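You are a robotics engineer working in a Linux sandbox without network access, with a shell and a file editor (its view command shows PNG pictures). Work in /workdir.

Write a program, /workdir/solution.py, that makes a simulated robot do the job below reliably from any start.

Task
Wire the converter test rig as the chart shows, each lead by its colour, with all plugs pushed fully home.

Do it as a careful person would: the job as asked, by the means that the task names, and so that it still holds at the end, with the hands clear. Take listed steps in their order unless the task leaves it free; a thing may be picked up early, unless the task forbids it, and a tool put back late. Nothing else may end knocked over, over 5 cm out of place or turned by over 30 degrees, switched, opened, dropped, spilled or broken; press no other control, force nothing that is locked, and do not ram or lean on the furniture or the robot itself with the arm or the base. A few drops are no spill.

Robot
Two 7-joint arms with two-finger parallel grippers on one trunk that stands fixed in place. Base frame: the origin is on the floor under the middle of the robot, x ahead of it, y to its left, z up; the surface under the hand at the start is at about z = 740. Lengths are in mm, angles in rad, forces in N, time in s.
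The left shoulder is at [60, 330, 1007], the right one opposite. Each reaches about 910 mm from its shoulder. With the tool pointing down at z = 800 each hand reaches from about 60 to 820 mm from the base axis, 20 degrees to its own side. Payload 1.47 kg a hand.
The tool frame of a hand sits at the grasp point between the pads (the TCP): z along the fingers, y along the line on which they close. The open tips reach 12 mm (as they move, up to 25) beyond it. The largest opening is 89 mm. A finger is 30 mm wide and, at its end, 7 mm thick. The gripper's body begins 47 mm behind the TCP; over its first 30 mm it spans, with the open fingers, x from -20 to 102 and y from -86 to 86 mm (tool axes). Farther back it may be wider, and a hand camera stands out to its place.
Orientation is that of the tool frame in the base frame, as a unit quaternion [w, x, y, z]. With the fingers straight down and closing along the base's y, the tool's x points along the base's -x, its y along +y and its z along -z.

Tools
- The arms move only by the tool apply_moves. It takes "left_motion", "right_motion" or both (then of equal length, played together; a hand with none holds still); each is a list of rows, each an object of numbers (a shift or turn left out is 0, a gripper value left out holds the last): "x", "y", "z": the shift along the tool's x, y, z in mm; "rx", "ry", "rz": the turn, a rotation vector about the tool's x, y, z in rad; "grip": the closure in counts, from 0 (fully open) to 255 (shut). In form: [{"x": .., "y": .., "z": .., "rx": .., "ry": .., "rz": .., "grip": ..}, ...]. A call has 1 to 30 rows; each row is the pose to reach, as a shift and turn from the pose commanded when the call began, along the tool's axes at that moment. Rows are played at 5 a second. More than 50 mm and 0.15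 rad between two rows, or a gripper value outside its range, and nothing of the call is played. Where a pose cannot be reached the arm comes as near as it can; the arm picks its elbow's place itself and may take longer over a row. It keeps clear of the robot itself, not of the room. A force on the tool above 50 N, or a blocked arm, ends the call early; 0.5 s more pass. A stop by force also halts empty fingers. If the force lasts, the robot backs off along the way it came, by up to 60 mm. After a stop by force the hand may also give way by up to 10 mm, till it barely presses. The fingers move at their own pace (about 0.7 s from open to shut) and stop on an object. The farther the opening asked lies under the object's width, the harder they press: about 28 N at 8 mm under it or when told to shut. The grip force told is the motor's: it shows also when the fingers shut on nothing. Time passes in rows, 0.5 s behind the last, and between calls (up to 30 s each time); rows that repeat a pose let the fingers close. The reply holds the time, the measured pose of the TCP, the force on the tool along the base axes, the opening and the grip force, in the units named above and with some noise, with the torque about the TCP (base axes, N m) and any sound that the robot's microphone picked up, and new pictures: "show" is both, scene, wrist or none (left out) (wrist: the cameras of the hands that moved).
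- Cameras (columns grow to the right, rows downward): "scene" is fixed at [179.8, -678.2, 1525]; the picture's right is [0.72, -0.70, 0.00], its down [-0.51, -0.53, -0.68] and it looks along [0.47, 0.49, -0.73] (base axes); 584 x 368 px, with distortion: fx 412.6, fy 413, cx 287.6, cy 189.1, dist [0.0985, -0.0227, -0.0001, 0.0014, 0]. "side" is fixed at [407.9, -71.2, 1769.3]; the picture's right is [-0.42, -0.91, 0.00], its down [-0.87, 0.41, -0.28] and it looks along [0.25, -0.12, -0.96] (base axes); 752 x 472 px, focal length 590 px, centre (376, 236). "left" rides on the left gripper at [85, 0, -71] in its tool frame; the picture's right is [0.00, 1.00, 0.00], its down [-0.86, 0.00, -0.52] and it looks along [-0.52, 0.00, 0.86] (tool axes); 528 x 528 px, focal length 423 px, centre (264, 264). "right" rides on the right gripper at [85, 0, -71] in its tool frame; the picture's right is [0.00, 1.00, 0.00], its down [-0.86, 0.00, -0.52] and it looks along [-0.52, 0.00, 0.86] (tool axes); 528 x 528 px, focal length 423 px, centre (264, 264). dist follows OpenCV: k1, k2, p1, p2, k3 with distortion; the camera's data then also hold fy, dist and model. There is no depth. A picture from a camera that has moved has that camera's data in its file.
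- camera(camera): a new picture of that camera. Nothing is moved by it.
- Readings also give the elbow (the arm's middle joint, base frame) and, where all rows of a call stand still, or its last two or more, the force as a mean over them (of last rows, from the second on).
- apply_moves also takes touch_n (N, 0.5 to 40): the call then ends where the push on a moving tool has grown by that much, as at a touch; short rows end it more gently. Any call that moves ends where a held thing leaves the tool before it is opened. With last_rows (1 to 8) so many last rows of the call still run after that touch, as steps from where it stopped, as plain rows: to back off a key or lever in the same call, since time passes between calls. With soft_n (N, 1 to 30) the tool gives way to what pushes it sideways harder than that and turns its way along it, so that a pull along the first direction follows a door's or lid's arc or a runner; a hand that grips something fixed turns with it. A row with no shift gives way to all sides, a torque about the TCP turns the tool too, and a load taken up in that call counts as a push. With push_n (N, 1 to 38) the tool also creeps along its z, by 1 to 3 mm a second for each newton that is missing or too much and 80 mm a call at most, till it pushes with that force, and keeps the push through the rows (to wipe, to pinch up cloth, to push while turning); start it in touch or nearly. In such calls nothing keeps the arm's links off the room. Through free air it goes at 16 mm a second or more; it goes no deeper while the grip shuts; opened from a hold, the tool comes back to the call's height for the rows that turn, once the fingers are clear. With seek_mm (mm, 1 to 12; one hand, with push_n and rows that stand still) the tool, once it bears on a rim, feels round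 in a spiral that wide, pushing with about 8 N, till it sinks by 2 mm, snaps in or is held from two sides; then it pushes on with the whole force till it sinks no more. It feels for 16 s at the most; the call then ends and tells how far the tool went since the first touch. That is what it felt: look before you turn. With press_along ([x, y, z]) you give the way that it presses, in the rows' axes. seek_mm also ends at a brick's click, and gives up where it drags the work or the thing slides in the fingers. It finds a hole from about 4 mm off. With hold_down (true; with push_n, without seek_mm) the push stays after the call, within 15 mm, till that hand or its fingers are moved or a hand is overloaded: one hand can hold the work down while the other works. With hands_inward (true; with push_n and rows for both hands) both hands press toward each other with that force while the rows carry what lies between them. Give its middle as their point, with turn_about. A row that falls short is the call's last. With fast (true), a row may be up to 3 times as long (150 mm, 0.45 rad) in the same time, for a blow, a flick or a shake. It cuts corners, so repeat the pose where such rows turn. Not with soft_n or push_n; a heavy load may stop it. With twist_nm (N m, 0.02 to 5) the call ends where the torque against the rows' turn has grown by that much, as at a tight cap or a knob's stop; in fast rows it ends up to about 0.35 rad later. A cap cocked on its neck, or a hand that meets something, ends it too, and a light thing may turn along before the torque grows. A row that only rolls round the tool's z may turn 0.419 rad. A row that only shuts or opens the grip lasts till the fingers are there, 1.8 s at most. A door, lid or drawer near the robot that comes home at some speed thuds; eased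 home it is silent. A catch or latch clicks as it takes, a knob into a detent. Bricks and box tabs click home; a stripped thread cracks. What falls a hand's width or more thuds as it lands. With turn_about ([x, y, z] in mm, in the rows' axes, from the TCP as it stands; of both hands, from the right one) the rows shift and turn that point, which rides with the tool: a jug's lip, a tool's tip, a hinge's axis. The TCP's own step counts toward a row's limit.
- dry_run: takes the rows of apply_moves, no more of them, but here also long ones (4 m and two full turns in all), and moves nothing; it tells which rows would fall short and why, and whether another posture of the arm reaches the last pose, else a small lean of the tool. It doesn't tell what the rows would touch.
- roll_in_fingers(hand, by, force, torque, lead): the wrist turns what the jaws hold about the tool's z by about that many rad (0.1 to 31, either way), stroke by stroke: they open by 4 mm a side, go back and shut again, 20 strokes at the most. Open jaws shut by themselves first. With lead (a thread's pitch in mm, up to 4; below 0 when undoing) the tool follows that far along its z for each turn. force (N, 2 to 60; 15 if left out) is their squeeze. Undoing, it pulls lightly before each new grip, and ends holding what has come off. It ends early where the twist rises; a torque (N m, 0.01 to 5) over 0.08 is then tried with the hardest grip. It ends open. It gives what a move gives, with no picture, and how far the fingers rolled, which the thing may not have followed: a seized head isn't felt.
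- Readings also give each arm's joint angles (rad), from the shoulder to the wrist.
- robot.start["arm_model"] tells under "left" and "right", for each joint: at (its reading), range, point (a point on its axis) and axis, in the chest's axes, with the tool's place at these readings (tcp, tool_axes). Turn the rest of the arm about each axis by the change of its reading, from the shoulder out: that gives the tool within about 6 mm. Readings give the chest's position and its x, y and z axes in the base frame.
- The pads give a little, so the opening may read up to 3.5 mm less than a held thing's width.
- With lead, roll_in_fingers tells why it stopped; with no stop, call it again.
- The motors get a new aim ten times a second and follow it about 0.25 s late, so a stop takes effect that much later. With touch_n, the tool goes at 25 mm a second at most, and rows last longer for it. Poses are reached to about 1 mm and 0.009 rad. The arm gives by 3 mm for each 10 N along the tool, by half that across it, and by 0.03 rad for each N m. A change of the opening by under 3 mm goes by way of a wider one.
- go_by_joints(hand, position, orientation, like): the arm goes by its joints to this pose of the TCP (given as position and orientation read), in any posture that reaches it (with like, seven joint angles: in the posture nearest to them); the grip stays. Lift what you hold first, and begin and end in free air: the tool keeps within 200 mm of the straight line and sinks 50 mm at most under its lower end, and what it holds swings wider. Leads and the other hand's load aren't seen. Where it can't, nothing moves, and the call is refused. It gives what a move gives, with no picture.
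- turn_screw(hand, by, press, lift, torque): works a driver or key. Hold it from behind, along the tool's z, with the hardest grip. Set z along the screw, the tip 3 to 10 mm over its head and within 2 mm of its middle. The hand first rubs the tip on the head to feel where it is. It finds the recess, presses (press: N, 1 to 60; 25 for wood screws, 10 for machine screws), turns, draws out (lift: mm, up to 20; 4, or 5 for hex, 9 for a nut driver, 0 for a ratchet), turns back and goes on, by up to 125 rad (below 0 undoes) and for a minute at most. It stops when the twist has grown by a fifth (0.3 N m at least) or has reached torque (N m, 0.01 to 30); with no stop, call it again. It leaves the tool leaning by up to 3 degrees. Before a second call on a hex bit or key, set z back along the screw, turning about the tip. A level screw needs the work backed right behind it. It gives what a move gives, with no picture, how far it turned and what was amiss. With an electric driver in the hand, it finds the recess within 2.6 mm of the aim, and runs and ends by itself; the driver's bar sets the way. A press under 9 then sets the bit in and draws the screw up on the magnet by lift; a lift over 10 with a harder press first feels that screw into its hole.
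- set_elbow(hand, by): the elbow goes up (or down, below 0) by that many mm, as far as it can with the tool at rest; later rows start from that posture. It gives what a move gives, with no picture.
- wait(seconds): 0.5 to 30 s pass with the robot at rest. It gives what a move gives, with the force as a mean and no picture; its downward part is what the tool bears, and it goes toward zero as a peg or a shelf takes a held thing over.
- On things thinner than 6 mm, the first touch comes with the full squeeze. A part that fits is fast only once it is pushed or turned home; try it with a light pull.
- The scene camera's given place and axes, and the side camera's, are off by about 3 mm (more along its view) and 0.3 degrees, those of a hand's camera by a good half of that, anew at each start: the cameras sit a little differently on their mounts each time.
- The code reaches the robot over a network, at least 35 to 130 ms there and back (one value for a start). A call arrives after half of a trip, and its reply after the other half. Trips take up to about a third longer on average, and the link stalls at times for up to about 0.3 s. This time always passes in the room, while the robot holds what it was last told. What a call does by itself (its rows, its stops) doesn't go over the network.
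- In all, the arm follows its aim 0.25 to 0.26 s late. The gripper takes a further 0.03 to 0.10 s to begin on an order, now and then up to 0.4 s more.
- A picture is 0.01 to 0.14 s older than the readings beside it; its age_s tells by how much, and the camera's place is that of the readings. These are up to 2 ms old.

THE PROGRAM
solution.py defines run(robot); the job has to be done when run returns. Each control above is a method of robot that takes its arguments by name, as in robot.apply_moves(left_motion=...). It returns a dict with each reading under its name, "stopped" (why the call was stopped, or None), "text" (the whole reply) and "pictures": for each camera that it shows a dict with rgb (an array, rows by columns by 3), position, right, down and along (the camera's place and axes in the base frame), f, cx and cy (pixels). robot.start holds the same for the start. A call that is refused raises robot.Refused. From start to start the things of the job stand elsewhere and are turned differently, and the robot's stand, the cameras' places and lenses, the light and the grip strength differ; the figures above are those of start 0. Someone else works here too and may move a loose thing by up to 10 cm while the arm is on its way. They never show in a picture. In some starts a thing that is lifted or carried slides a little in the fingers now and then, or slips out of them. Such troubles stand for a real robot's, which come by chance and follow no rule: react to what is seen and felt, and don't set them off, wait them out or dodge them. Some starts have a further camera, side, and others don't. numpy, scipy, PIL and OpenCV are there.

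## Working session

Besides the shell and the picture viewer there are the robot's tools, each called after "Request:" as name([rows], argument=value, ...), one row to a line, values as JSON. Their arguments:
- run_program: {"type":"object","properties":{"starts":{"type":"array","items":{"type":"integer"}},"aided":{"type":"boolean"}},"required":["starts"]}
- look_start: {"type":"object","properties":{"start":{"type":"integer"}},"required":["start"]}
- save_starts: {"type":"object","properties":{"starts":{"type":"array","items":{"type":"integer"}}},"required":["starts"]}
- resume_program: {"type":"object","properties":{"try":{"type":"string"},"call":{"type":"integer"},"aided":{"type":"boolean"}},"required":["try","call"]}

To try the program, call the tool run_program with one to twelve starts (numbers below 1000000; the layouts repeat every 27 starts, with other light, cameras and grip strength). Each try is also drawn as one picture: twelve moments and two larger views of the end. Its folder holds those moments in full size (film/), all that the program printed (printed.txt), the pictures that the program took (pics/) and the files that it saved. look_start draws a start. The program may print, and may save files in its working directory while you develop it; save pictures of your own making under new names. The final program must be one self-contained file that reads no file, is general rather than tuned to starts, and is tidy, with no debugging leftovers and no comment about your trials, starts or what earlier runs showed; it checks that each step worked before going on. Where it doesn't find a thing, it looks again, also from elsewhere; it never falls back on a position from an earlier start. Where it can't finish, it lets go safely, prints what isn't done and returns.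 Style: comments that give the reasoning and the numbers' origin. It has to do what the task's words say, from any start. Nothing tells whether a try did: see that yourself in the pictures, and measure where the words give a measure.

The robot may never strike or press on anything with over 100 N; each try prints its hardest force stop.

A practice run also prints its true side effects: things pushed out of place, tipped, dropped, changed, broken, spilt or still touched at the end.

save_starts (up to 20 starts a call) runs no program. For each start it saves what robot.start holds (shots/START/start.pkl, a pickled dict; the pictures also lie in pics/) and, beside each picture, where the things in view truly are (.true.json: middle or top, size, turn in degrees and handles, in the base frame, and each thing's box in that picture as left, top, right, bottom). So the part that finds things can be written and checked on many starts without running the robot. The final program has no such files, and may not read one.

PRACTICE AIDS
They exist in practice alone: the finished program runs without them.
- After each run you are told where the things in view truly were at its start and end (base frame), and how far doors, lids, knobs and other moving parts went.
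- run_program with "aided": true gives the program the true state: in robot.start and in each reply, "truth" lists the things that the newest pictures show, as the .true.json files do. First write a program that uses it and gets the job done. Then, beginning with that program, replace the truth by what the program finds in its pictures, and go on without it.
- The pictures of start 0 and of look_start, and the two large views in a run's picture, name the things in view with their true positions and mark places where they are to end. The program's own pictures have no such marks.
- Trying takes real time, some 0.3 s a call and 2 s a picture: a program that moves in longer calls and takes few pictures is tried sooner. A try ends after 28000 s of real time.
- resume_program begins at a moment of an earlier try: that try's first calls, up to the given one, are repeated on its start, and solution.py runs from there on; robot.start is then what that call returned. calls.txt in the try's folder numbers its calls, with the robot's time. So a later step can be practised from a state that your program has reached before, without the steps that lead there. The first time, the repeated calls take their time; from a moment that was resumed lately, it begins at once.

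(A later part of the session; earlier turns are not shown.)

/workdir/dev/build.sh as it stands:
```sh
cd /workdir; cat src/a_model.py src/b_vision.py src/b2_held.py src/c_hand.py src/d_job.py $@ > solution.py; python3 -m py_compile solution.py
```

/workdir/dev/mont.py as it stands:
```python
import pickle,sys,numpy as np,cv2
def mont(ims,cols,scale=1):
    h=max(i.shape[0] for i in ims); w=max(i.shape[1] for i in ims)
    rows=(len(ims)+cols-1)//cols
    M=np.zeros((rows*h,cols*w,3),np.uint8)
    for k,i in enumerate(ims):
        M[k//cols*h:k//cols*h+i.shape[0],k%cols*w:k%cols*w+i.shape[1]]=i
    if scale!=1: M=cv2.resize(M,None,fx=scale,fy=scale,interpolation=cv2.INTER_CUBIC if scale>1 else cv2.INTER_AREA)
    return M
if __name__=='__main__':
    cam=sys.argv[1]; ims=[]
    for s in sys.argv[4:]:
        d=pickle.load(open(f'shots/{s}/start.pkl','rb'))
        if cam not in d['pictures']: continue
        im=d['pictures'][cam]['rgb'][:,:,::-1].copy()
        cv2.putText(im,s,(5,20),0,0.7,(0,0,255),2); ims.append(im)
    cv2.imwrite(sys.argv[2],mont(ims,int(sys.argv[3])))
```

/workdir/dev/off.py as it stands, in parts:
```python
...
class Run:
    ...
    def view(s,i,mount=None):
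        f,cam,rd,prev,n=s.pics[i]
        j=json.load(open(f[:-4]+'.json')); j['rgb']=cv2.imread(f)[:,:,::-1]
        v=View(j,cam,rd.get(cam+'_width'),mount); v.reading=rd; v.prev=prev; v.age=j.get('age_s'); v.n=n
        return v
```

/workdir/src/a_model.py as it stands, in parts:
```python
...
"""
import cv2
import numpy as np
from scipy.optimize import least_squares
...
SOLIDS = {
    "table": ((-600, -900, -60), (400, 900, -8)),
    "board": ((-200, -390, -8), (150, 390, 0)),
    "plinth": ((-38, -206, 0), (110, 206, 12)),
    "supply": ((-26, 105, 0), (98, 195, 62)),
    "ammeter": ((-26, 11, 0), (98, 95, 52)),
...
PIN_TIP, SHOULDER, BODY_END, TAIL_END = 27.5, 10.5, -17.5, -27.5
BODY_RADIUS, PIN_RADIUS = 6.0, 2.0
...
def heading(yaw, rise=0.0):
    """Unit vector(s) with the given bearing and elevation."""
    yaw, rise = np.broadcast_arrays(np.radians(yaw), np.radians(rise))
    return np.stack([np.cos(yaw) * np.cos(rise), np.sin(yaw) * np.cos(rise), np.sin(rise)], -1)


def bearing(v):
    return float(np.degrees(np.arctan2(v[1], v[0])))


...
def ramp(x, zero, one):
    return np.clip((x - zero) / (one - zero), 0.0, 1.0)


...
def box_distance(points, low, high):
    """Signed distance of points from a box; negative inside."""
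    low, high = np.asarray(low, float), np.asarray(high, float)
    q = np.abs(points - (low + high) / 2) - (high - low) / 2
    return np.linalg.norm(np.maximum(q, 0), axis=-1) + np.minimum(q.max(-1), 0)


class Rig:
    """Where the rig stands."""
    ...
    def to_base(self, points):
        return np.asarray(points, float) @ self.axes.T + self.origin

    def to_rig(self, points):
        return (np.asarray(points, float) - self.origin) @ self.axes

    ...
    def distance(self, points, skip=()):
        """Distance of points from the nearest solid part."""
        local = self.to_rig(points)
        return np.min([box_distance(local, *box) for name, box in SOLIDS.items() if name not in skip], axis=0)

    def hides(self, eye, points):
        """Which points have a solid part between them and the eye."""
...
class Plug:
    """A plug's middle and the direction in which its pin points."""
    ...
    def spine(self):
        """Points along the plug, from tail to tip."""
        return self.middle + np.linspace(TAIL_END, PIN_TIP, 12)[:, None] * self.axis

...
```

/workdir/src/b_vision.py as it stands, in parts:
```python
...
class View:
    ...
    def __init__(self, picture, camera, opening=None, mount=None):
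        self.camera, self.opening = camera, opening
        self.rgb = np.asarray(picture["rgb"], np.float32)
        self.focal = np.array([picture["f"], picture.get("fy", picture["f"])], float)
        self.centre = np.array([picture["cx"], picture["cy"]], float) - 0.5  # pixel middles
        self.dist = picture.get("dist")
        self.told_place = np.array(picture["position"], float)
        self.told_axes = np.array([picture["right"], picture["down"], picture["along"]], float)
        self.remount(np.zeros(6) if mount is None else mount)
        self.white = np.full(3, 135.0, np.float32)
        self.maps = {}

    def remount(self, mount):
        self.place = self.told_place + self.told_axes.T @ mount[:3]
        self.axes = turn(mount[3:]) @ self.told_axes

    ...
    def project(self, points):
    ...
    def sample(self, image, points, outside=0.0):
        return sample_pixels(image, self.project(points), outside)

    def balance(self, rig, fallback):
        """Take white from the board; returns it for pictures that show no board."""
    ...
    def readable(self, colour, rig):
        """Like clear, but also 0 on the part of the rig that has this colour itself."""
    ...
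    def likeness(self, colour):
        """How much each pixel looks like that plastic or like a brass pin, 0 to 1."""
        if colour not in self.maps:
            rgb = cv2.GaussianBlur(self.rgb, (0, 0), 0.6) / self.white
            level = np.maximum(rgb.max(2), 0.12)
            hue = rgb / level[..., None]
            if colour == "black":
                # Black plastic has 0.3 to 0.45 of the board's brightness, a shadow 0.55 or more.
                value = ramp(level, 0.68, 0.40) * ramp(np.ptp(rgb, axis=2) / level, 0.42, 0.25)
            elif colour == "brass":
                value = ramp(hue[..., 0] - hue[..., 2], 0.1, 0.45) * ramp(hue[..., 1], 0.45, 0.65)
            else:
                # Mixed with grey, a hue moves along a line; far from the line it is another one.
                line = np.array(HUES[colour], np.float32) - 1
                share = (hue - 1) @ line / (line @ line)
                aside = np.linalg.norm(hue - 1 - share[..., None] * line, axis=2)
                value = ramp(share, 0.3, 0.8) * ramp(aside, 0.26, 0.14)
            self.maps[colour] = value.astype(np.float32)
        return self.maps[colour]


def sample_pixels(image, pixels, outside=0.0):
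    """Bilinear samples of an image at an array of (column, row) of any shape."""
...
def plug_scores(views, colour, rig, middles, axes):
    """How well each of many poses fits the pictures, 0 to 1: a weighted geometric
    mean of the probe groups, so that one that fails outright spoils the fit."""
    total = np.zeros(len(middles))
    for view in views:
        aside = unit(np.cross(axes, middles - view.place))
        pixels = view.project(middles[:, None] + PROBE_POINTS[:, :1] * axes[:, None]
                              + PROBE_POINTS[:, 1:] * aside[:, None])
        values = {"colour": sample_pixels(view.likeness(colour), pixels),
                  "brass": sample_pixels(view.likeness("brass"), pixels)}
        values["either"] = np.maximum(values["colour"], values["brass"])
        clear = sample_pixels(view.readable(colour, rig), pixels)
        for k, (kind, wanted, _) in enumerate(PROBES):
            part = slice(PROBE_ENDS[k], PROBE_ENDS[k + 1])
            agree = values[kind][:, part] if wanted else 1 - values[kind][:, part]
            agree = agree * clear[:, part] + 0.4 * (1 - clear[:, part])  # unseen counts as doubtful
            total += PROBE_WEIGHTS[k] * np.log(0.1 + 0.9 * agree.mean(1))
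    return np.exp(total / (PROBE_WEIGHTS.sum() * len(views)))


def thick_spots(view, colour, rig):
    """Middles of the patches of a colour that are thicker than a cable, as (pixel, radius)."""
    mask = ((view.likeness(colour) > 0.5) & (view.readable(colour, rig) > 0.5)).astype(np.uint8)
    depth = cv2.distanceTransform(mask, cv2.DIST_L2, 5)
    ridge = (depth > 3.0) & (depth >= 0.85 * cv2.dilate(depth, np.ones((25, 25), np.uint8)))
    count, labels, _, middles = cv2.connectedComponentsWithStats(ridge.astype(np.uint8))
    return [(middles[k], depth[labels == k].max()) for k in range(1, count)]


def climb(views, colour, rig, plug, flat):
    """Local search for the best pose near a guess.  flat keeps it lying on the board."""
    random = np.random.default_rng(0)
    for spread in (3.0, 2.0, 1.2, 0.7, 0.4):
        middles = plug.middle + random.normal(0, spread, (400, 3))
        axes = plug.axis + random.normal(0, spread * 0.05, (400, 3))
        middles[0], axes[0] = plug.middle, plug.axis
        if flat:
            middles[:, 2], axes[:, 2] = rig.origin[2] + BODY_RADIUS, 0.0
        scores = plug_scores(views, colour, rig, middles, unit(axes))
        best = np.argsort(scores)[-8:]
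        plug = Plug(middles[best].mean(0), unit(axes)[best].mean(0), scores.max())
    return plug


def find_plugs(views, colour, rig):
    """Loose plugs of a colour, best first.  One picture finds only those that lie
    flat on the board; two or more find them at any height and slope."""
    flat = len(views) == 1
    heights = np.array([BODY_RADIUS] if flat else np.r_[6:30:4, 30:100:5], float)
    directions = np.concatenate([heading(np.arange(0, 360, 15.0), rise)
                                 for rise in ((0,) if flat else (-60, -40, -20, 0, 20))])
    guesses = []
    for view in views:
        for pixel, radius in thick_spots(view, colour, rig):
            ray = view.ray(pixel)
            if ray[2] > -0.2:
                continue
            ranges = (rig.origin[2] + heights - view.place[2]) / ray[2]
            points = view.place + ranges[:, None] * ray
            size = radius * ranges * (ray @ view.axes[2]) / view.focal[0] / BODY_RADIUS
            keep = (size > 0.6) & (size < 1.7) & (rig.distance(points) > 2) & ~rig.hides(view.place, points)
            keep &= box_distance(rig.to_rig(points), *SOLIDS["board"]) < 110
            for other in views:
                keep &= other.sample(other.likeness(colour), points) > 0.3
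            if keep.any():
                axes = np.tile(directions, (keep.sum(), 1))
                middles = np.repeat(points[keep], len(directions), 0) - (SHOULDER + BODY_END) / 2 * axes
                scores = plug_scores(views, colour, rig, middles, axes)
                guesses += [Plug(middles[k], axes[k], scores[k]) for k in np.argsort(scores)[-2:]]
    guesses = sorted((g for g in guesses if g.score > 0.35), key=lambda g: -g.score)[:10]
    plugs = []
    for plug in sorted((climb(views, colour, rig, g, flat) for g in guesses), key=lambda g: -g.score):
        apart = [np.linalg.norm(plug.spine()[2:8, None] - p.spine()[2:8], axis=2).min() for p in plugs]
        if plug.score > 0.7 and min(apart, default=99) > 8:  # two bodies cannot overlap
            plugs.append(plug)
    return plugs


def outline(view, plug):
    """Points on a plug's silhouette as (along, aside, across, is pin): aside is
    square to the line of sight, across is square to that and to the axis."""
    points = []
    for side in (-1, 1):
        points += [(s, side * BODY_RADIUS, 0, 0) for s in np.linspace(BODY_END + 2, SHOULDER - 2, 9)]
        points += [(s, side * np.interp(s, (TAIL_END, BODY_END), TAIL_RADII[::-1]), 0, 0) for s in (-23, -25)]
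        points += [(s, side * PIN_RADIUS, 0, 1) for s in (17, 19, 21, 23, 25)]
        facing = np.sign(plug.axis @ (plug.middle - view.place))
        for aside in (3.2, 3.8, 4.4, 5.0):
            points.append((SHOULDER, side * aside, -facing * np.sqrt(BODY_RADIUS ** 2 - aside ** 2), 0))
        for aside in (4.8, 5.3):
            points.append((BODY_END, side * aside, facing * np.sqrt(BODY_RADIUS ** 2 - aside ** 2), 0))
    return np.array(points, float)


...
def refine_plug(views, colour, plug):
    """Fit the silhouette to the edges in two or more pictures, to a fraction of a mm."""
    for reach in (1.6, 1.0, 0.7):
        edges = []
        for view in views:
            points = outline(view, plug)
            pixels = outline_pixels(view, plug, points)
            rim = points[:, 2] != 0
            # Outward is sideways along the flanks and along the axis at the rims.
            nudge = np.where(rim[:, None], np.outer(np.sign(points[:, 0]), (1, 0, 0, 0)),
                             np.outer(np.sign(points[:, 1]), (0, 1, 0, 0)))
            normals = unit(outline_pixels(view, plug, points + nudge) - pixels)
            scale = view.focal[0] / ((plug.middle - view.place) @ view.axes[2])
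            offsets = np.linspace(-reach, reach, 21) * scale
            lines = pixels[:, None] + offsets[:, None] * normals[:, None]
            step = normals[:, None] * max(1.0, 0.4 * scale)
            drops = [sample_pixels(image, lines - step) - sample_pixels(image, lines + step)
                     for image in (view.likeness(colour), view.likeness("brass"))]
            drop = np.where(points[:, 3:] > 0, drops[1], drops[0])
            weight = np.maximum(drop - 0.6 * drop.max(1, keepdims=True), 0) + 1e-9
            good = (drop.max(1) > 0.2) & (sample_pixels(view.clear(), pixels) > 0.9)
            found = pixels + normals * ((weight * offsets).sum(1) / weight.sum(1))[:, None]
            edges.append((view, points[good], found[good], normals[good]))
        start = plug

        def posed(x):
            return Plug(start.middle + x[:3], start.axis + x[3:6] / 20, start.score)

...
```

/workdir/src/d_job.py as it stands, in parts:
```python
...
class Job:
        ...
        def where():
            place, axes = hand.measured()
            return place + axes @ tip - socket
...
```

```bash
cd /workdir && cat dev/off.py dev/trace.py dev/tr.sh dev/ph.py dev/pics.py dev/t7.py dev/truth.py; ls runs runs/*010* | head -40; cat runs/*010*/printed.txt | cut -c1-220 | head -70
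```

```text
import sys,glob,json,pickle,os,re,numpy as np,cv2
sys.path.insert(0,'/workdir'); sys.path.insert(0,'/workdir/dev')
from solution import *
from mont import mont
np.set_printoptions(precision=2,suppress=True,linewidth=200,legacy='1.25')
class Run:
    def __init__(s,name):
        s.dir=sorted(glob.glob(f'/workdir/runs/{name}*'))[0]
        s.start,s.log=pickle.load(open(s.dir+'/trace.pkl','rb'))
        files=sorted(f for f in glob.glob(s.dir+'/pics/*.png') if not os.path.basename(f).startswith('000'))
        s.pics={}; last=s.start; k=0; prev=None
        for n,name,kw,r in s.log:
            if name=='camera':
                s.pics[int(os.path.basename(files[k])[:3])]=(files[k],kw['camera'],last,prev,n); k+=1
            elif 'left_position' in r: last=r; prev=name
    def view(s,i,mount=None):
        f,cam,rd,prev,n=s.pics[i]
        j=json.load(open(f[:-4]+'.json')); j['rgb']=cv2.imread(f)[:,:,::-1]
        v=View(j,cam,rd.get(cam+'_width'),mount); v.reading=rd; v.prev=prev; v.age=j.get('age_s'); v.n=n
        return v

# ---- dev only ----
import pickle as _pk, time as _tm, traceback as _tb
class _Tr:
    def __init__(s, r):
        s._r=r; s.start=r.start; s.Refused=r.Refused; s.n=0; s.f=open('trace.txt','w'); s.log=[]
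    def __getattr__(s,name):
        fn=getattr(s._r,name)
        def call(**kw):
            s.n+=1
            try: r=fn(**kw)
            except s.Refused as e:
                s.f.write(f"{s.n} {name} REFUSED {e}\n"); s.f.flush(); raise
            line=f"{s.n} {name}"
            if name=='camera':
                line+=' '+kw['camera']
            elif name=='dry_run':
                line+=' '+r['text'][:200].replace('\n',' ')
            else:
                sides=[x for x in('left','right') if x+'_motion' in kw or kw.get('hand')==x]
                for x in sides:
                    line+=f" {x[0].upper()} n={len(kw.get(x+'_motion',[]))} t={r['time_s']} p={np.round(r[x+'_position']).astype(int).tolist()} q={np.round(r[x+'_joint angles'],2).tolist()} e={int(r[x+'_elbow'][2])} w={r[x+'_width']} F={r[x+'_ft_force']}"
                known=('position','orientation','ft_force','ft_torque','width','grip_force','joint angles','elbow')
                ex={k:v for k,v in r.items() if k not in('text','pictures','time_s','chest position','chest axes','truth','stops so far') and k.split('_',1)[-1] not in known and v is not None and 'joints allow' not in k and not k.startswith('stopped in') and not k.endswith('mean force')}
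                if ex: line+=' '+str(ex)[:330]
            s.f.write(line+'\n'); s.f.flush()
            s.log.append((s.n,name,kw,{k:v for k,v in r.items() if k!='pictures'}))
            return r
        return call
_run=run
def run(robot):
    np.set_printoptions(precision=1, suppress=True, linewidth=200, legacy="1.25")
    t=_Tr(robot)
    import builtins
    _p=builtins.print
    def pr(*a,**k):
        _p(*a,**k); _p('   #',*a,file=t.f); t.f.flush()
    globals()['print']=pr
    try: _run(t)
    except Exception: _p(_tb.format_exc()[-900:])
    finally: _pk.dump(({k:v for k,v in robot.start.items() if k!='pictures'},t.log),open('trace.pkl','wb'))
#!/bin/sh
# tr.sh RUN FROM TO [width]
f=$(ls -d /workdir/runs/$1*|head -1)/trace.txt
awk -v a=$2 -v b=$3 '$1+0>0{n=$1} n>=a&&n<=b' $f | sed "s/apply_moves/rows/; s/go_by_joints/joints/; s/, /,/g; s/; the commanded pose is now the measured one//; s/the force on the tool changed by as much as was asked/TOUCH/" | cut -c1-${4:-200}
# list picture numbers of a run with the trace comment that follows them
import sys,glob,re,os
run=sorted(glob.glob(f'/workdir/runs/{sys.argv[1]}*'))[0]
pics=sorted(os.path.basename(f)[:-4] for f in glob.glob(run+'/pics/*.png') if not os.path.basename(f).startswith('000'))
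k=0; out=[]
for l in open(run+'/trace.txt'):
    if re.match(r'\d+ camera',l): out.append(str(int(pics[k][:3]))+pics[k][4]); k+=1
    elif l.strip().startswith('#'): out.append('|'+' '.join(l.split()[1:3])[:14].split('[')[0].strip()+'|')
print(' '.join(out))
import sys,cv2,glob
sys.path.insert(0,'/workdir/dev')
from mont import mont
run=sys.argv[1]; cols=int(sys.argv[2]); sc=float(sys.argv[3]); args=sys.argv[4:]
crop=None
if args and args[0].startswith('c='): crop=[int(v) for v in args[0][2:].split(',')]; args=args[1:]
ims=[]
for a in args:
    r=run
    if ':' in a: r,a=a.split(':')
    f=sorted(glob.glob(f'/workdir/runs/{r}*/pics/{int(a):03d}_*.png'))[0]
    im=cv2.imread(f)
    if crop: im=im[crop[1]:crop[3],crop[0]:crop[2]]
    im=cv2.resize(im,None,fx=sc,fy=sc,interpolation=cv2.INTER_CUBIC if sc>1 else cv2.INTER_AREA)
    cv2.putText(im,a,(5,20),0,0.6,(0,0,255),2); ims.append(im)
cv2.imwrite('/workdir/dev/m1.png',mont(ims,cols))
from off import *
import time
M={'right':np.array([-2.3,-.7,0,-.45e-3,-1e-3,-3.5e-3]),'left':np.array([.1,.1,-1.1,1.2e-3,-2.4e-3,-2.3e-3])}
rig=Rig([685.24,-202.59,748.44],0.54)
R=Run('010_start0')
col={"SUPPLY +":'red',"SUPPLY -":'black',"AMMETER A":'red',"AMMETER COM":'yellow',"CONVERTER IN +":'yellow',"CONVERTER IN -":'black',"CONVERTER OUT +":'green',"CONVERTER OUT -":'blue',"LOAD 1":'green',"LOAD 2":'blue'}
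white=np.full(3,135.,np.float32)
for i in (21,52,63,105,139,180,189,195,226):
    v=R.view(i); v.remount(M[v.camera]); white=v.balance(rig,white); out=[]
    for n in SOCKETS:
        p=v.project(rig.socket(n))
        if p.min()>25 and p.max()<500 and v.sample(v.clear(),rig.socket(n)[None])[0]>.9:
            t=time.time(); h=standing_height(v,col[n],rig.socket(n)); out.append(f"{n[:3]}{n[-4:]}:{h} {v.debug[0]:.2f}/{v.debug[1]:.1f}")
    print(i,' | '.join(out),round(time.time()-t,2))
for i,n in((52,'AMMETER COM'),(94,'CONVERTER IN +'),(130,'LOAD 1'),(170,'CONVERTER OUT +'),(216,'SUPPLY -')):
    v=R.view(i); v.remount(M[v.camera]); m=find_ring(v,rig,n); print(i,None if m is None else m-rig.socket(n),ring_map(v,rig,n,4).max(),v.sample(v.clear(),rig.socket(n)+8.25*heading(np.arange(0,360,7.5))).mean())
ims=[]
for i in(198,200):
    v=R.view(i); v.remount(M[v.camera]); v.balance(rig,white); ims+=[v.rgb[:330,:,::-1].astype(np.uint8),cv2.cvtColor((v.likeness('black')[:330]*255).astype(np.uint8),cv2.COLOR_GRAY2BGR)]
cv2.imwrite('m1.png',mont(ims,2))
import pickle,json,glob,numpy as np
def load(s):
    d=pickle.load(open(f'/workdir/shots/{s}/start.pkl','rb')); th={}
    for f in glob.glob(f'/workdir/shots/{s}/pics/*.true.json'):
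        for t in json.load(open(f))['things']: th[(t['name'],tuple(t['centre']))]=t
    pl=[(t['name'].split()[0],np.array(t['centre'])) for t in th.values() if 'plug' in t['name']]
    m=lambda c:np.mean([p for n,p in pl if n==c],0)
    v=m('red')-m('green'); yaw=np.arctan2(v[1],v[0])-np.pi/2
    R=np.array([[np.cos(yaw),-np.sin(yaw),0],[np.sin(yaw),np.cos(yaw),0],[0,0,1]])
    o=(m('red')+m('green'))/2+R@[79.5+25,0,-6]
    return d,[(n,p,R@([0,1,0] if n=='yellow' else [-1,0,0])) for n,p in pl],o,yaw,R
runs:
003_start0
004_start0
005_start0
006_start0
007_start0
008_start0
009_start0
010_start0
010_start17

runs/010_start0:
calls.txt
film
film.png
pics
printed.txt
solution.py
trace.pkl
trace.txt

runs/010_start17:
calls.txt
film
film.png
pics
printed.txt
solution.py
trace.pkl
trace.txt
rough 0.77 [ 680. -200.  748.] 0.0 10 [ 685.  -204.5  748. ] 0.5
calib 8 [ 687.7 -204.2  748.9] 0.66 [-0.1 -2.2  0.3 -1.1 -1.1 -1.2] 0.11
calib 8 [ 685.5 -201.8  747.5] 0.48 [-3.3 -0.4  1.1 -1.4 -2.  -4.2] 0.2
calib 7 [ 685.4 -202.3  748.4] 0.27 [-3.  -1.8  0.   2.9 -2.4 -7.8] 0.24
survey {'yellow': 2, 'green': 2, 'black': 2, 'red': 2, 'blue': 2}
yellow AMMETER COM [(array([-144.6,  108.6,    6. ]), 89, 0.0, 0.99), (array([-104.6,  108.4,    6. ]), 89, 0.0, 0.99)]
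   study [-104.9  109.1    5.4] 90.3 -0.9 1.0
   touch True [-0.3 -0.4 -1.1] 0.7
   width 12.3 held [-8.1 -0.6 26. ] 15.3 planned [-7.6  0.  25.9]
   carry right 2.0 yaw 0 4 room 28 [ 0.4  0.7  0.   2.2  0.5 -1.1 -0.1]
   ring [0.3 0.3 0. ] width 12.3
   touch False [-0.1 -0.5 -3.8]
   push True [  1.   -0.8 -17.8] snap [-0.2, -2.0, 1.9]
yellow CONVERTER IN + [(array([-119. ,   85.6,    6.1]), 131, 0.02, 0.99)]
   study [-118.9   85.9    5.2] 131.7 -1.3 1.0
   touch True [-0.6 -0.1 -0.9] 0.7
   width 12.3 held [-8.6 -0.6 26.1] 15.1 planned [-7.6  0.  25.9]
   carry right 3.8 yaw 20 5 room 26 [-0.   0.8 -0.   2.  -0.4 -1.   0.1]
   ring None width 12.3
   touch False [ 0.4 -0.5 -3.5]
   push True [  1.2  -0.5 -18.2] snap [-0.4, -0.8, 2.6]
green LOAD 1 [(array([-104.6, -240.6,    6. ]), -178, 0.0, 1.0), (array([-104.1, -280.6,    6. ]), -179, 0.0, 1.0)]
   study [-104.4 -240.1    4.9] -179.8 -0.9 1.0
   touch True [ 0.8  0.4 -0.5] 0.2
   width 12.3 held [-8.5 -1.1 26. ] 14.6 planned [-7.6  0.  25.9]
   carry right 4.5 yaw 10 6 room 28 [-0.2  0.7 -0.   2.3 -0.4 -1.2  0. ]
   ring [0.6 0.6 0. ] width 12.3
   touch True [-0.7  0.4 -0.6]
green CONVERTER OUT + [(array([ -95.6, -279.9,    5. ]), -148, -0.02, 1.0)]
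   study [ -95.4 -279.5    5.8] -147.8 -1.3 1.0
   touch True [ 0.3  0.8 -1.5] 1.3
   width 12.1 held [-6.6  0.5 27.2] 20.0 planned [-6.7  0.  27.6]
   carry right 4.5 yaw -20 6 room 22 [ 0.4  0.8  0.   1.9  0.9 -0.9 -0.3]
   ring [0.5 0.3 0. ] width 12.1
   touch False [ 0.4 -0.8 -3.6]
   push True [  1.1  -0.9 -16.9] snap [-1.0, 0.9, 1.8]
black SUPPLY - [(array([-122.6,  362.3,    6. ]), -180, 0.0, 0.95), (array([-124. ,  322.6,    6. ]), -180, 0.0, 0.94)]
calib 5 [ 685.3 -202.4  748.4] 0.44 [ 0.1 -0.3 -1.4  2.  -1.  -2.4] 0.25
calib 3 [ 685.3 -202.5  748.2] 0.48 [-0.2  0.8 -0.6 -0.8 -2.9 -1.7] 0.3
calib 4 [ 685.2 -202.5  748.3] 0.52 [ 0.8 -0.  -1.3  1.7  0.1 -2.3] 0.34
   study [-124.1  364.6    5.1] -180.4 1.3 0.87
   touch True [-0.   0.1  0.1] -0.4
   width 12.5 held [-7.5 -0.1 27.3] 15.1 planned [-7.6  0.  25.9]
   carry left 2.6 yaw 0 6 room 28 [ 0.9  1.1  0.   1.3  1.2 -1.  -0.7]
   ring [ 0.4 -0.3  0. ] width 12.5
   touch False [ 0.4 -0.1 -4. ]
   push True [  2.   -0.6 -17.7] snap [-0.5, -0.2, 0.6]
black CONVERTER IN - [(array([-128. ,  311.5,    3.4]), 149, 0.06, 0.92)]
Traceback (most recent call last):
  File "solution.py", line 1179, in run
    try: _run(t)
         ~~~~^^^
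  File "solution.py", line 1140, in run
    Job(robot).do()
    ~~~~~~~~~~~~~^^
  File "solution.py", line 1134, in do
    self.wire(colour, name)
    ~~~~~~~~~^^^^^^^^^^^^^^
  File "solution.py", line 1118, in wire
    grasp = self.plan(plug, name, self.hands.values())
  File "solution.py", line 1031, in plan
    raise Trouble("no plan")
<run_path>.Trouble: no plan

rough 0.73 [ 600.1 -173.5  748. ] -4.0 10 [ 608.6 -180.6  748. ] -3.0
calib 9 [ 608.8 -180.7  748.5] -2.78 [-0.5  0.1 -1.7  0.4 -1.4 -0. ] 0.08
calib 8 [ 608.7 -180.5  748.4] -2.77 [-0.7  0.  -1.7  0.8 -1.1  0. ] 0.08
calib 7 [ 608.6 -180.6  748.6] -2.86 [-0.5 -0.3 -2.   2.2 -0.8 -1.6] 0.11
survey {'yellow': 2, 'green': 2, 'black': 2, 'red': 2, 'blue': 2}
yellow AMMETER COM [(array([-144.6,  109.9,    6. ]), 89, 0.0, 1.0), (array([-104.7,  109.2,    6. ]), 90, 0.0, 1.0)]
```

View /workdir/start0/pics/000_side.png

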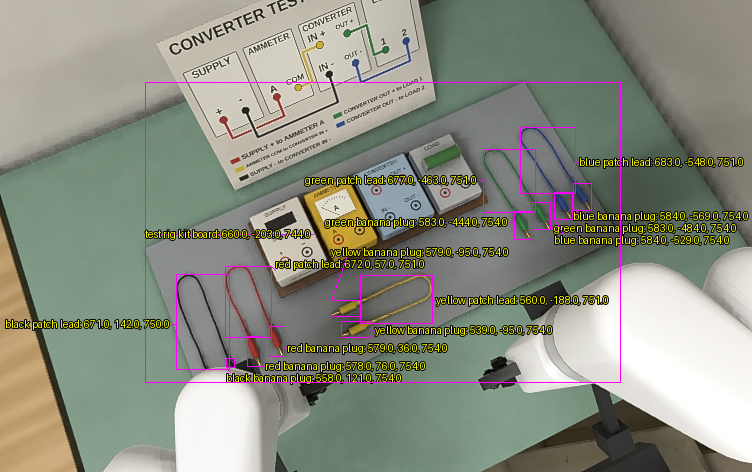

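View /workdir/runs/010_start0/film.png

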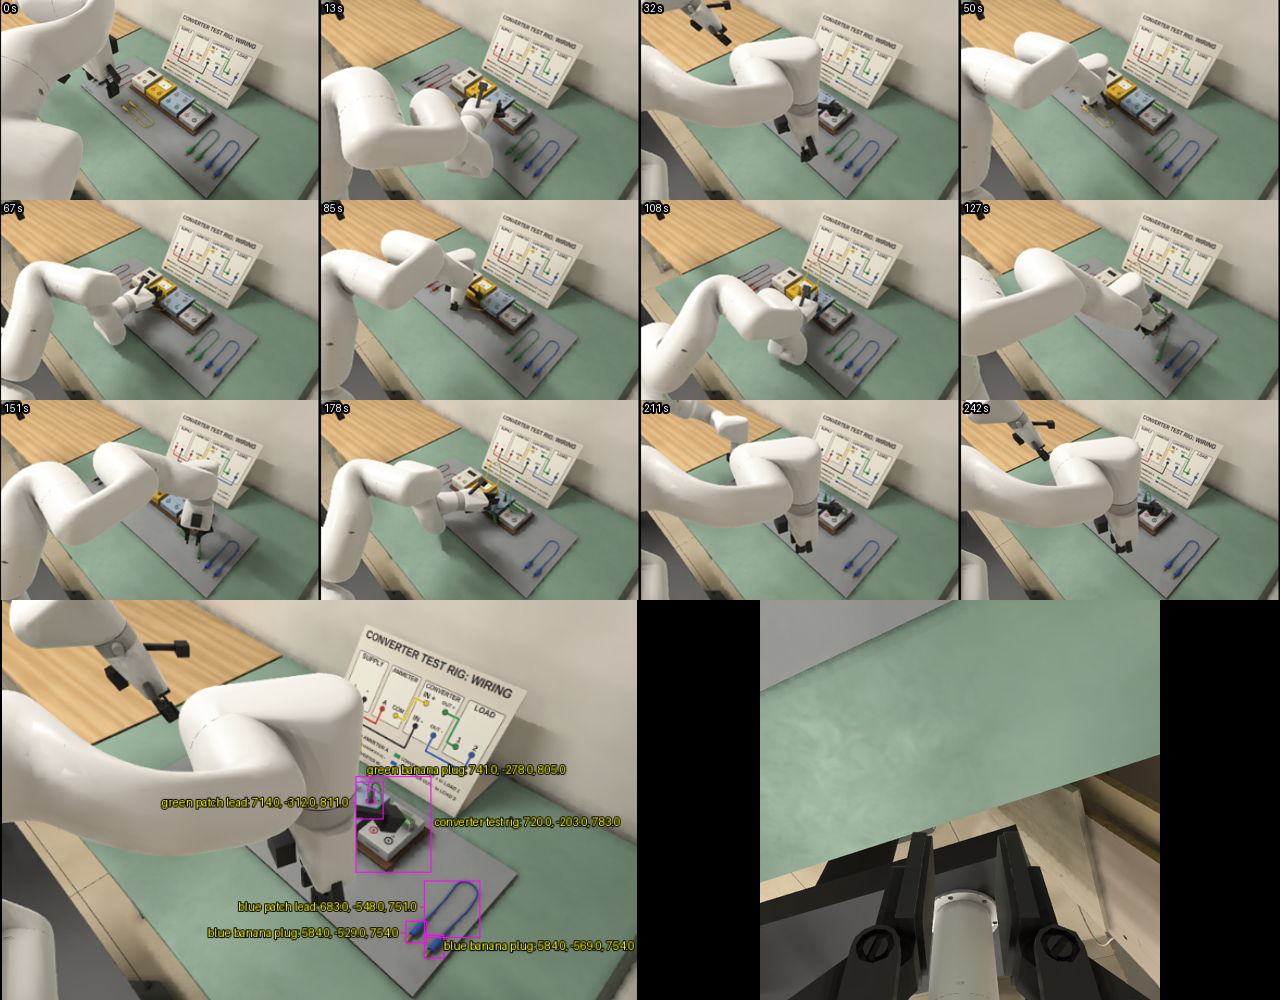

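```bash
cd /workdir && python3 dev/ph.py 010_start0; python3 dev/ph.py 010_start17; tail -n +6 runs/010_start17/printed.txt | cut -c1-200 | head -50
```

```text
4s 5s 7r |rough 0.77| 11r |calib 8| 14r |calib 8| 17r |calib 7| 19r 21r 27l |survey {'yello| |yellow AMMETER| 34r 36r |study| |touch True| |width 12.3| 44r 46r |carry right| 52r |ring| 54r |touch False| 57r |push True| 59r 63r 69r 71r |yellow CONVERT| 75r 77r |study| |touch True| |width 12.3| 84r 87r |carry right| 94r |ring None| 96r |touch False| 99r |push True| 101r 105r |green LOAD| 111r 113r |study| |touch True| |width 12.3| 120r 122r |carry right| 130r |ring| 132r |touch True| 135r 136r 139r 145r 147r |green CONVERTE| 150r 153r |study| |touch True| |width 12.1| 159r 162r |carry right| 170r |ring| 172r |touch False| 174r |push True| 176r 180r |black SUPPLY| 189l |calib 5| 192l |calib 3| 195l |calib 4| 198l 200l |study| |touch True| |width 12.5| 207l 209l |carry left| 216l |ring| 219l |touch False| 221l |push True| 223l 226l 233l 235l |black CONVERTE|
4s 5s 7r |rough 0.73| 11r |calib 9| 14r |calib 8| 17r |calib 7| 19r 21r 26l |survey {'yello| |yellow AMMETER| 30l |calib 8| 34l |calib 4| 36l |calib 7| 40l 42l |study| |touch True| |width 12.4| 49l 52l |carry left| 60l |ring| 62l |touch True| 65l 66l 69l 76l 79l |yellow CONVERT|
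yellow AMMETER COM [(array([-144.6,  109.9,    6. ]), 89, 0.0, 1.0), (array([-104.7,  109.2,    6. ]), 90, 0.0, 1.0)]
calib 8 [ 608.6 -180.6  748.6] -2.87 [-2.2 -1.4 -0.8 -2.   0.2 -2.9] 0.14
calib 4 [ 608.5 -180.7  748.4] -2.83 [-2.9  0.2  0.9 -6.1 -3.5 -1.5] 0.27
calib 7 [ 608.4 -180.7  748.3] -2.8 [-1.8 -0.6 -0.4 -2.9  0.1 -1.7] 0.31
   study [-104.8  108.6    5.6] 90.1 -2.2 1.0
   touch True [ 0.1 -0.4 -1.7] 1.4
   width 12.4 held [-6.9  0.4 25.4] 15.1 planned [-7.6  0.  25.9]
   carry left 3.8 yaw 0 6 room 28 [ 1.1  1.2  0.1  1.2  1.3 -1.  -0.8]
   ring [ 0.1 -0.   0. ] width 12.4
   touch True [ 0.  -0.1 -0.5]
yellow CONVERTER IN + [(array([-142.4,   77.2,    3.1]), 156, 0.03, 1.0)]
Traceback (most recent call last):
  File "solution.py", line 1179, in run
    try: _run(t)
         ~~~~^^^
  File "solution.py", line 1140, in run
    Job(robot).do()
    ~~~~~~~~~~~~~^^
  File "solution.py", line 1134, in do
    self.wire(colour, name)
    ~~~~~~~~~^^^^^^^^^^^^^^
  File "solution.py", line 1118, in wire
    grasp = self.plan(plug, name, self.hands.values())
  File "solution.py", line 1031, in plan
    raise Trouble("no plan")
<run_path>.Trouble: no plan
```

```bash
cd /workdir/dev && cat > t8.py <<'EOF'
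from off import *
M={'right':np.array([-2.3,-.7,0,-.45e-3,-1e-3,-3.5e-3]),'left':np.array([.8,0,-1.3,1.7e-3,0.1e-3,-2.3e-3])}
rig=Rig([685.24,-202.59,748.44],0.54)
R=Run('010_start0')
white=np.full(3,135.,np.float32)
ims=[]
for i in(198,200,233,235):
    v=R.view(i); v.remount(M[v.camera]); w=v.balance(rig,white)
    P=rig.to_base((-124,345,6)) if i<210 else rig.to_base((-128,311,6))
    p=v.project(P).astype(int)
    x0=int(np.clip(p[0]-130,0,268)); y0=int(np.clip(p[1]-110,0,308))
    ims.append(cv2.resize(v.rgb[y0:y0+220,x0:x0+260,::-1].astype(np.uint8),None,fx=1.5,fy=1.5))
    ims.append(cv2.resize(cv2.cvtColor((v.likeness('black')[y0:y0+220,x0:x0+260]*255).astype(np.uint8),cv2.COLOR_GRAY2BGR),None,fx=1.5,fy=1.5))
    for c in ((-124,365,6),(-124,325,6)) if i<210 else ((-128,311.5,6),):
        pts=rig.to_base(np.array(c)+np.arange(-12,12.1,1)[:,None]*np.array([0,1,0]))
        print(i,(v.sample(v.rgb,pts)/w).max(1).round(2))
cv2.imwrite('m1.png',mont(ims,4))
EOF
python3 t8.py
```

```text
198 [0.46 0.37 0.28 0.16 0.09 0.2  0.18 0.22 0.25 0.28 0.32 0.37 0.45 0.55 0.65 0.61 0.48 0.39 0.37 0.96 0.93 0.95 0.98 1.04 1.07]
198 [0.66 0.55 0.46 0.37 0.34 0.23 0.26 0.26 0.28 0.29 0.32 0.38 0.49 0.6  0.6  0.48 0.38 0.34 0.59 0.75 0.78 0.81 0.83 0.85 0.91]
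200 [0.8  0.74 0.68 0.57 0.51 0.48 0.35 0.27 0.3  0.31 0.36 0.46 0.57 0.63 0.51 0.39 0.32 0.31 0.73 0.76 0.8  0.82 0.84 0.88 0.91]
200 [0.87 0.85 0.82 0.78 0.7  0.66 0.46 0.31 0.32 0.34 0.41 0.54 0.64 0.59 0.47 0.34 0.29 0.26 0.24 0.66 0.71 0.75 0.79 0.8  0.82]
233 [0.78 0.74 0.71 0.69 0.65 0.62 0.33 0.31 0.32 0.34 0.37 0.41 0.43 0.39 0.35 0.3  0.28 0.26 0.23 0.19 0.3  0.49 0.51 0.55 0.58]
235 [0.67 0.62 0.58 0.56 0.58 0.47 0.23 0.27 0.3  0.32 0.35 0.38 0.43 0.43 0.38 0.35 0.31 0.27 0.24 0.34 0.65 0.64 0.67 0.71 0.75]
```

View /workdir/dev/m1.png

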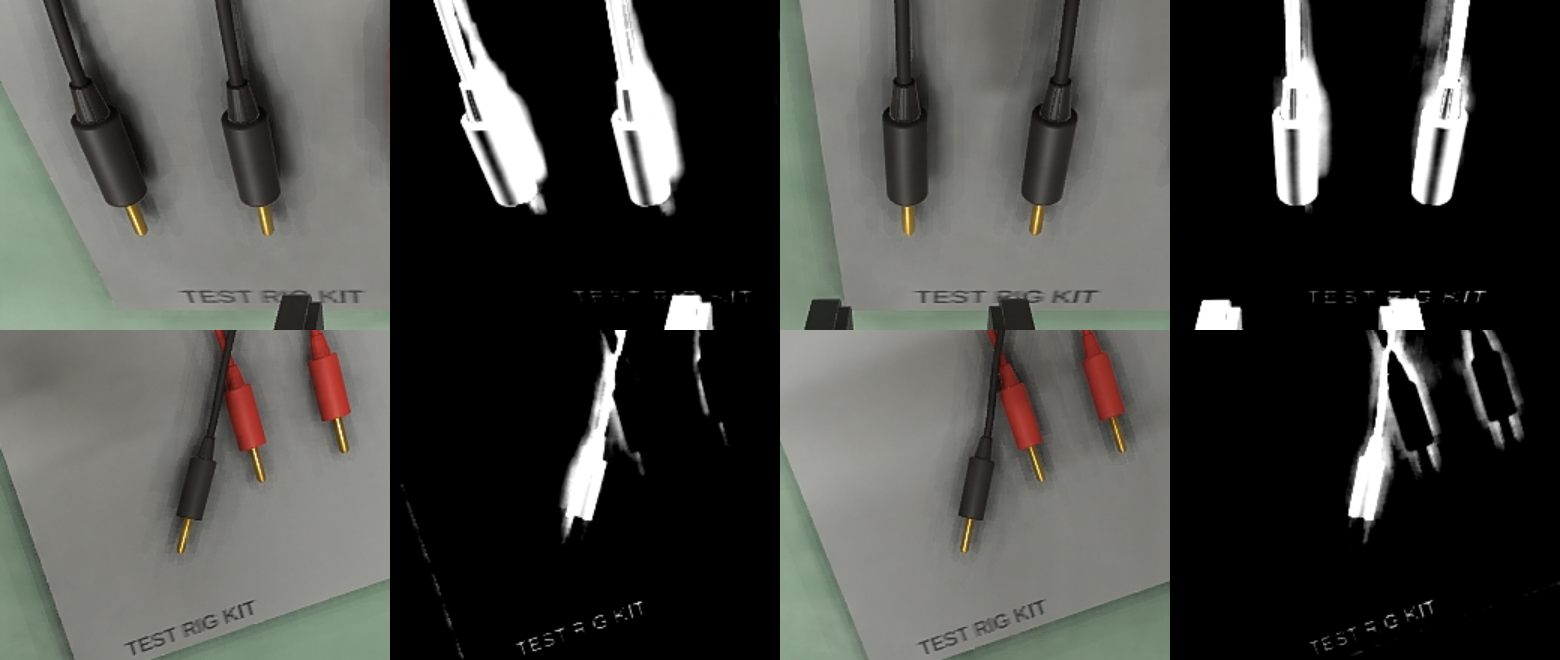

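```bash
cd /workdir && cp -r src dev/src_v1 && python3 - <<'EOF'
import re
p='src/b_vision.py'; s=open(p).read()
s=s.replace('''                # Black plastic has 0.3 to 0.45 of the board's brightness, a shadow 0.55 or more.
                value = ramp(level, 0.68, 0.40) * ramp(np.ptp(rgb, axis=2) / level, 0.42, 0.25)
''','''                # Black plastic has 0.3 to 0.45 of the board's brightness.  The opening takes
                # out the highlight along the body, which is some 10 px wide from close by.
                dull = cv2.morphologyEx(level, cv2.MORPH_OPEN, cv2.getStructuringElement(cv2.MORPH_ELLIPSE, (11, 11)))
                value = ramp(dull, 0.68, 0.42) * ramp(np.ptp(rgb, axis=2) / np.maximum(level, 0.3), 0.42, 0.25)
''')
s=s.replace('''            agree = values[kind][:, part] if wanted else 1 - values[kind][:, part]
''','''            # Close beside a plug its shadow is as dark as black plastic.
            agree = values[kind][:, part] if wanted else 1 - values[kind][:, part] * (0.5 if colour == "black" else 1.0)
''')
a=s.index('def thick_spots'); b=s.index('def climb')
s=s[:a]+'''def thick_spots(view, material, rig, least):
    """Middles of the patches of a material with a radius over `least` px, as (pixel, radius)."""
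    mask = ((view.likeness(material) > 0.5) & (view.readable(material, rig) > 0.5)).astype(np.uint8)
    depth = cv2.distanceTransform(mask, cv2.DIST_L2, 5)
    ridge = (depth > least) & (depth >= 0.8 * cv2.dilate(depth, np.ones((25, 25), np.uint8)))
    count, labels, _, middles = cv2.connectedComponentsWithStats(ridge.astype(np.uint8))
    return [(middles[k], depth[labels == k].max()) for k in range(1, count)]


'''+s[b:]
a=s.index('def find_plugs'); b=s.index('def outline(')
s=s[:a]+'''def find_plugs(views, colour, rig):
    """Loose plugs of a colour, best first.  One picture finds only those that lie
    flat on the board; two or more find them at any height and slope."""
    flat = len(views) == 1
    heights = np.array([BODY_RADIUS] if flat else np.r_[-2:30:4, 30:110:5], float)
    directions = np.concatenate([heading(np.arange(0, 360, 15.0), rise)
                                 for rise in ((0,) if flat else (-80, -60, -40, -20, 0, 20, 45))])
    # The search starts from whatever is as thick as a body or as a pin.
    seeds = ((colour, 3.0, BODY_RADIUS, (SHOULDER + BODY_END) / 2), ("brass", 1.5, PIN_RADIUS, (SHOULDER + PIN_TIP) / 2))
    guesses = []
    for view, (material, least, thickness, along) in itertools.product(views, seeds):
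        for pixel, radius in thick_spots(view, material, rig, least):
            ray = view.ray(pixel)
            if ray[2] > -0.2:
                continue
            ranges = (rig.origin[2] + heights - view.place[2]) / ray[2]
            points = view.place + ranges[:, None] * ray
            size = radius * ranges * (ray @ view.axes[2]) / view.focal[0] / thickness
            keep = (size > 0.6) & (size < 1.8) & (rig.distance(points) > 1) & ~rig.hides(view.place, points)
            keep &= box_distance(rig.to_rig(points), *SOLIDS["board"]) < 130
            for other in views:
                keep &= other.sample(other.likeness(material), points) > 0.3
            axes = np.tile(directions, (keep.sum(), 1))
            middles = np.repeat(points[keep], len(directions), 0) - along * axes
            likely = view.sample(view.likeness(colour), middles) > 0.3
            if likely.any():
                axes, middles = axes[likely], middles[likely]
                scores = plug_scores(views, colour, rig, middles, axes)
                guesses += [Plug(middles[k], axes[k], scores[k]) for k in np.argsort(scores)[-2:]]
    guesses = sorted((g for g in guesses if g.score > 0.35), key=lambda g: -g.score)[:16]
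    plugs = []
    for plug in sorted((climb(views, colour, rig, g, flat) for g in guesses), key=lambda g: -g.score):
        apart = [np.linalg.norm(plug.spine()[2:8, None] - p.spine()[2:8], axis=2).min() for p in plugs]
        if plug.score > 0.75 and min(apart, default=99) > 8:  # two bodies cannot overlap
            plugs.append(plug)
    return plugs


'''+s[b:]
s=s.replace('''            drops = [sample_pixels(image, lines - step) - sample_pixels(image, lines + step)
                     for image in (view.likeness(colour), view.likeness("brass"))]
            drop = np.where(points[:, 3:] > 0, drops[1], drops[0])
''','''            # An edge is a sharp change with the right material on its inner side.
            inside = np.where(points[:, 3:] > 0, *(sample_pixels(view.likeness(m), lines - 1.5 * step) for m in ("brass", colour)))
            change = sample_pixels(view.log, lines - step) - sample_pixels(view.log, lines + step)
            drop = np.linalg.norm(change, axis=2) * inside
''')
s=s.replace('''        self.focal = np''','''        self.log = np.log(self.rgb + 15)  # equal steps in it are equal contrasts, in light or in shade
        self.focal = np''',1)
s=s.replace("for reach in (1.6, 1.0, 0.7):","for reach in (2.0, 1.2, 0.7):")
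open(p,'w').write(s)
p='src/a_model.py'; s=open(p).read()
s=s.replace("import cv2\n","import itertools\n\nimport cv2\n",1)
open(p,'w').write(s)
EOF
sh dev/build.sh; cd dev; cat > t9.py <<'EOF'
from off import *
import time
cases=[('010_start0',Rig([685.24,-202.59,748.44],0.54),{'right':np.array([-2.3,-.7,0,-.45e-3,-1e-3,-3.5e-3]),'left':np.array([.8,0,-1.3,1.7e-3,0.1e-3,-2.3e-3])},
  [((34,36),'yellow'),((69,71),'yellow'),((75,77),'yellow'),((111,113),'green'),((145,147),'green'),((150,153),'green'),((198,200),'black'),((233,235),'black'),((233,235),'red'),((27,),'black'),((27,),'red')]),
 ('010_start17',Rig([608.4,-180.7,748.3],-2.8),{'left':np.array([-1.8,-.6,-.4,-2.9e-3,.1e-3,-1.7e-3]),'right':np.array([-.5,-.3,-2,2.2e-3,-.8e-3,-1.6e-3])},[((40,42),'yellow'),((76,79),'yellow'),((26,),'black')])]
for name,rig,M,items in cases:
    R=Run(name)
    for ids,c in items:
        vs=[R.view(i) for i in ids]
        for v in vs: v.remount(M[v.camera]); v.balance(rig,np.full(3,135.,np.float32))
        t=time.time(); ps=find_plugs(vs,c,rig); t=time.time()-t
        out=[]
        for p in ps:
            q=refine_plug(vs,c,p) if len(vs)>1 else p
            out.append(f"{rig.to_rig(q.middle).round(1)} {bearing(q.axis)-rig.yaw:.1f} {np.degrees(np.arcsin(q.axis[2])):.1f} s{p.score:.2f}")
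        print(ids,c,f"{t:.1f}s",' | '.join(out))
EOF
python3 t9.py
```

```text
(34, 36) yellow 0.7s [-104.7  109.7    5.6] 90.3 -0.5 s1.00 | [-144.7  109.5    5.8] 90.8 -1.3 s1.00
(69, 71) yellow 0.7s [-118.8   85.7    4.4] 132.2 -8.1 s0.99 | [-118.6   85.7    5.1] 132.4 -15.8 s0.98
(75, 77) yellow 0.5s [-118.8   86.4    5.4] 131.3 -1.4 s1.00
(111, 113) green 0.5s [-105.4 -239.9    4.3] -179.7 -2.2 s1.00 | [-105.1 -280.2    4.6] -179.1 -1.6 s1.00
(145, 147) green 0.5s [ -96.1 -279.5    5. ] -148.1 -1.5 s1.00 | [ -63.4 -166.9    5.2] 85.4 -9.7 s0.97 | [ -63.5 -166.3    4.4] 85.6 23.2 s0.95
(150, 153) green 0.3s [ -96.1 -279.6    5.5] -148.2 -2.0 s1.00
(198, 200) black 0.6s [-124.6  324.9    4.9] -179.8 -1.0 s0.97 | [-126.9  365.     1.8] -180.5 3.9 s0.96
(233, 235) black 0.5s [-128.   311.7    4.3] 148.7 0.9 s0.96
(233, 235) red 0.5s [-104.6  239.7    3.9] -180.2 0.8 s1.00 | [-104.4  279.4    3.8] -178.8 -2.6 s1.00
(27,) black 0.2s [-122.4  363.1    6. ] 179.3 0.0 s0.98 | [-124.   323.4    6. ] -180.2 0.0 s0.97
(27,) red 0.2s [-104.1  279.2    6. ] -178.5 0.0 s1.00 | [-105.   239.2    6. ] -178.7 0.0 s1.00
(40, 42) yellow 0.5s [-104.8  108.5    5.6] 90.1 -1.4 s1.00 | [-144.7  108.6    5.5] 90.7 -1.7 s1.00
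(76, 79) yellow 0.6s [-142.2   77.2    3.7] 156.3 -0.4 s1.00 | [-99.1  78.8   6.7] 47.3 -20.3 s0.98
(26,) black 0.2s [-123.5  363.     6. ] 179.8 0.0 s0.99 | [-123.4  323.4    6. ] 179.5 0.0 s0.97
```

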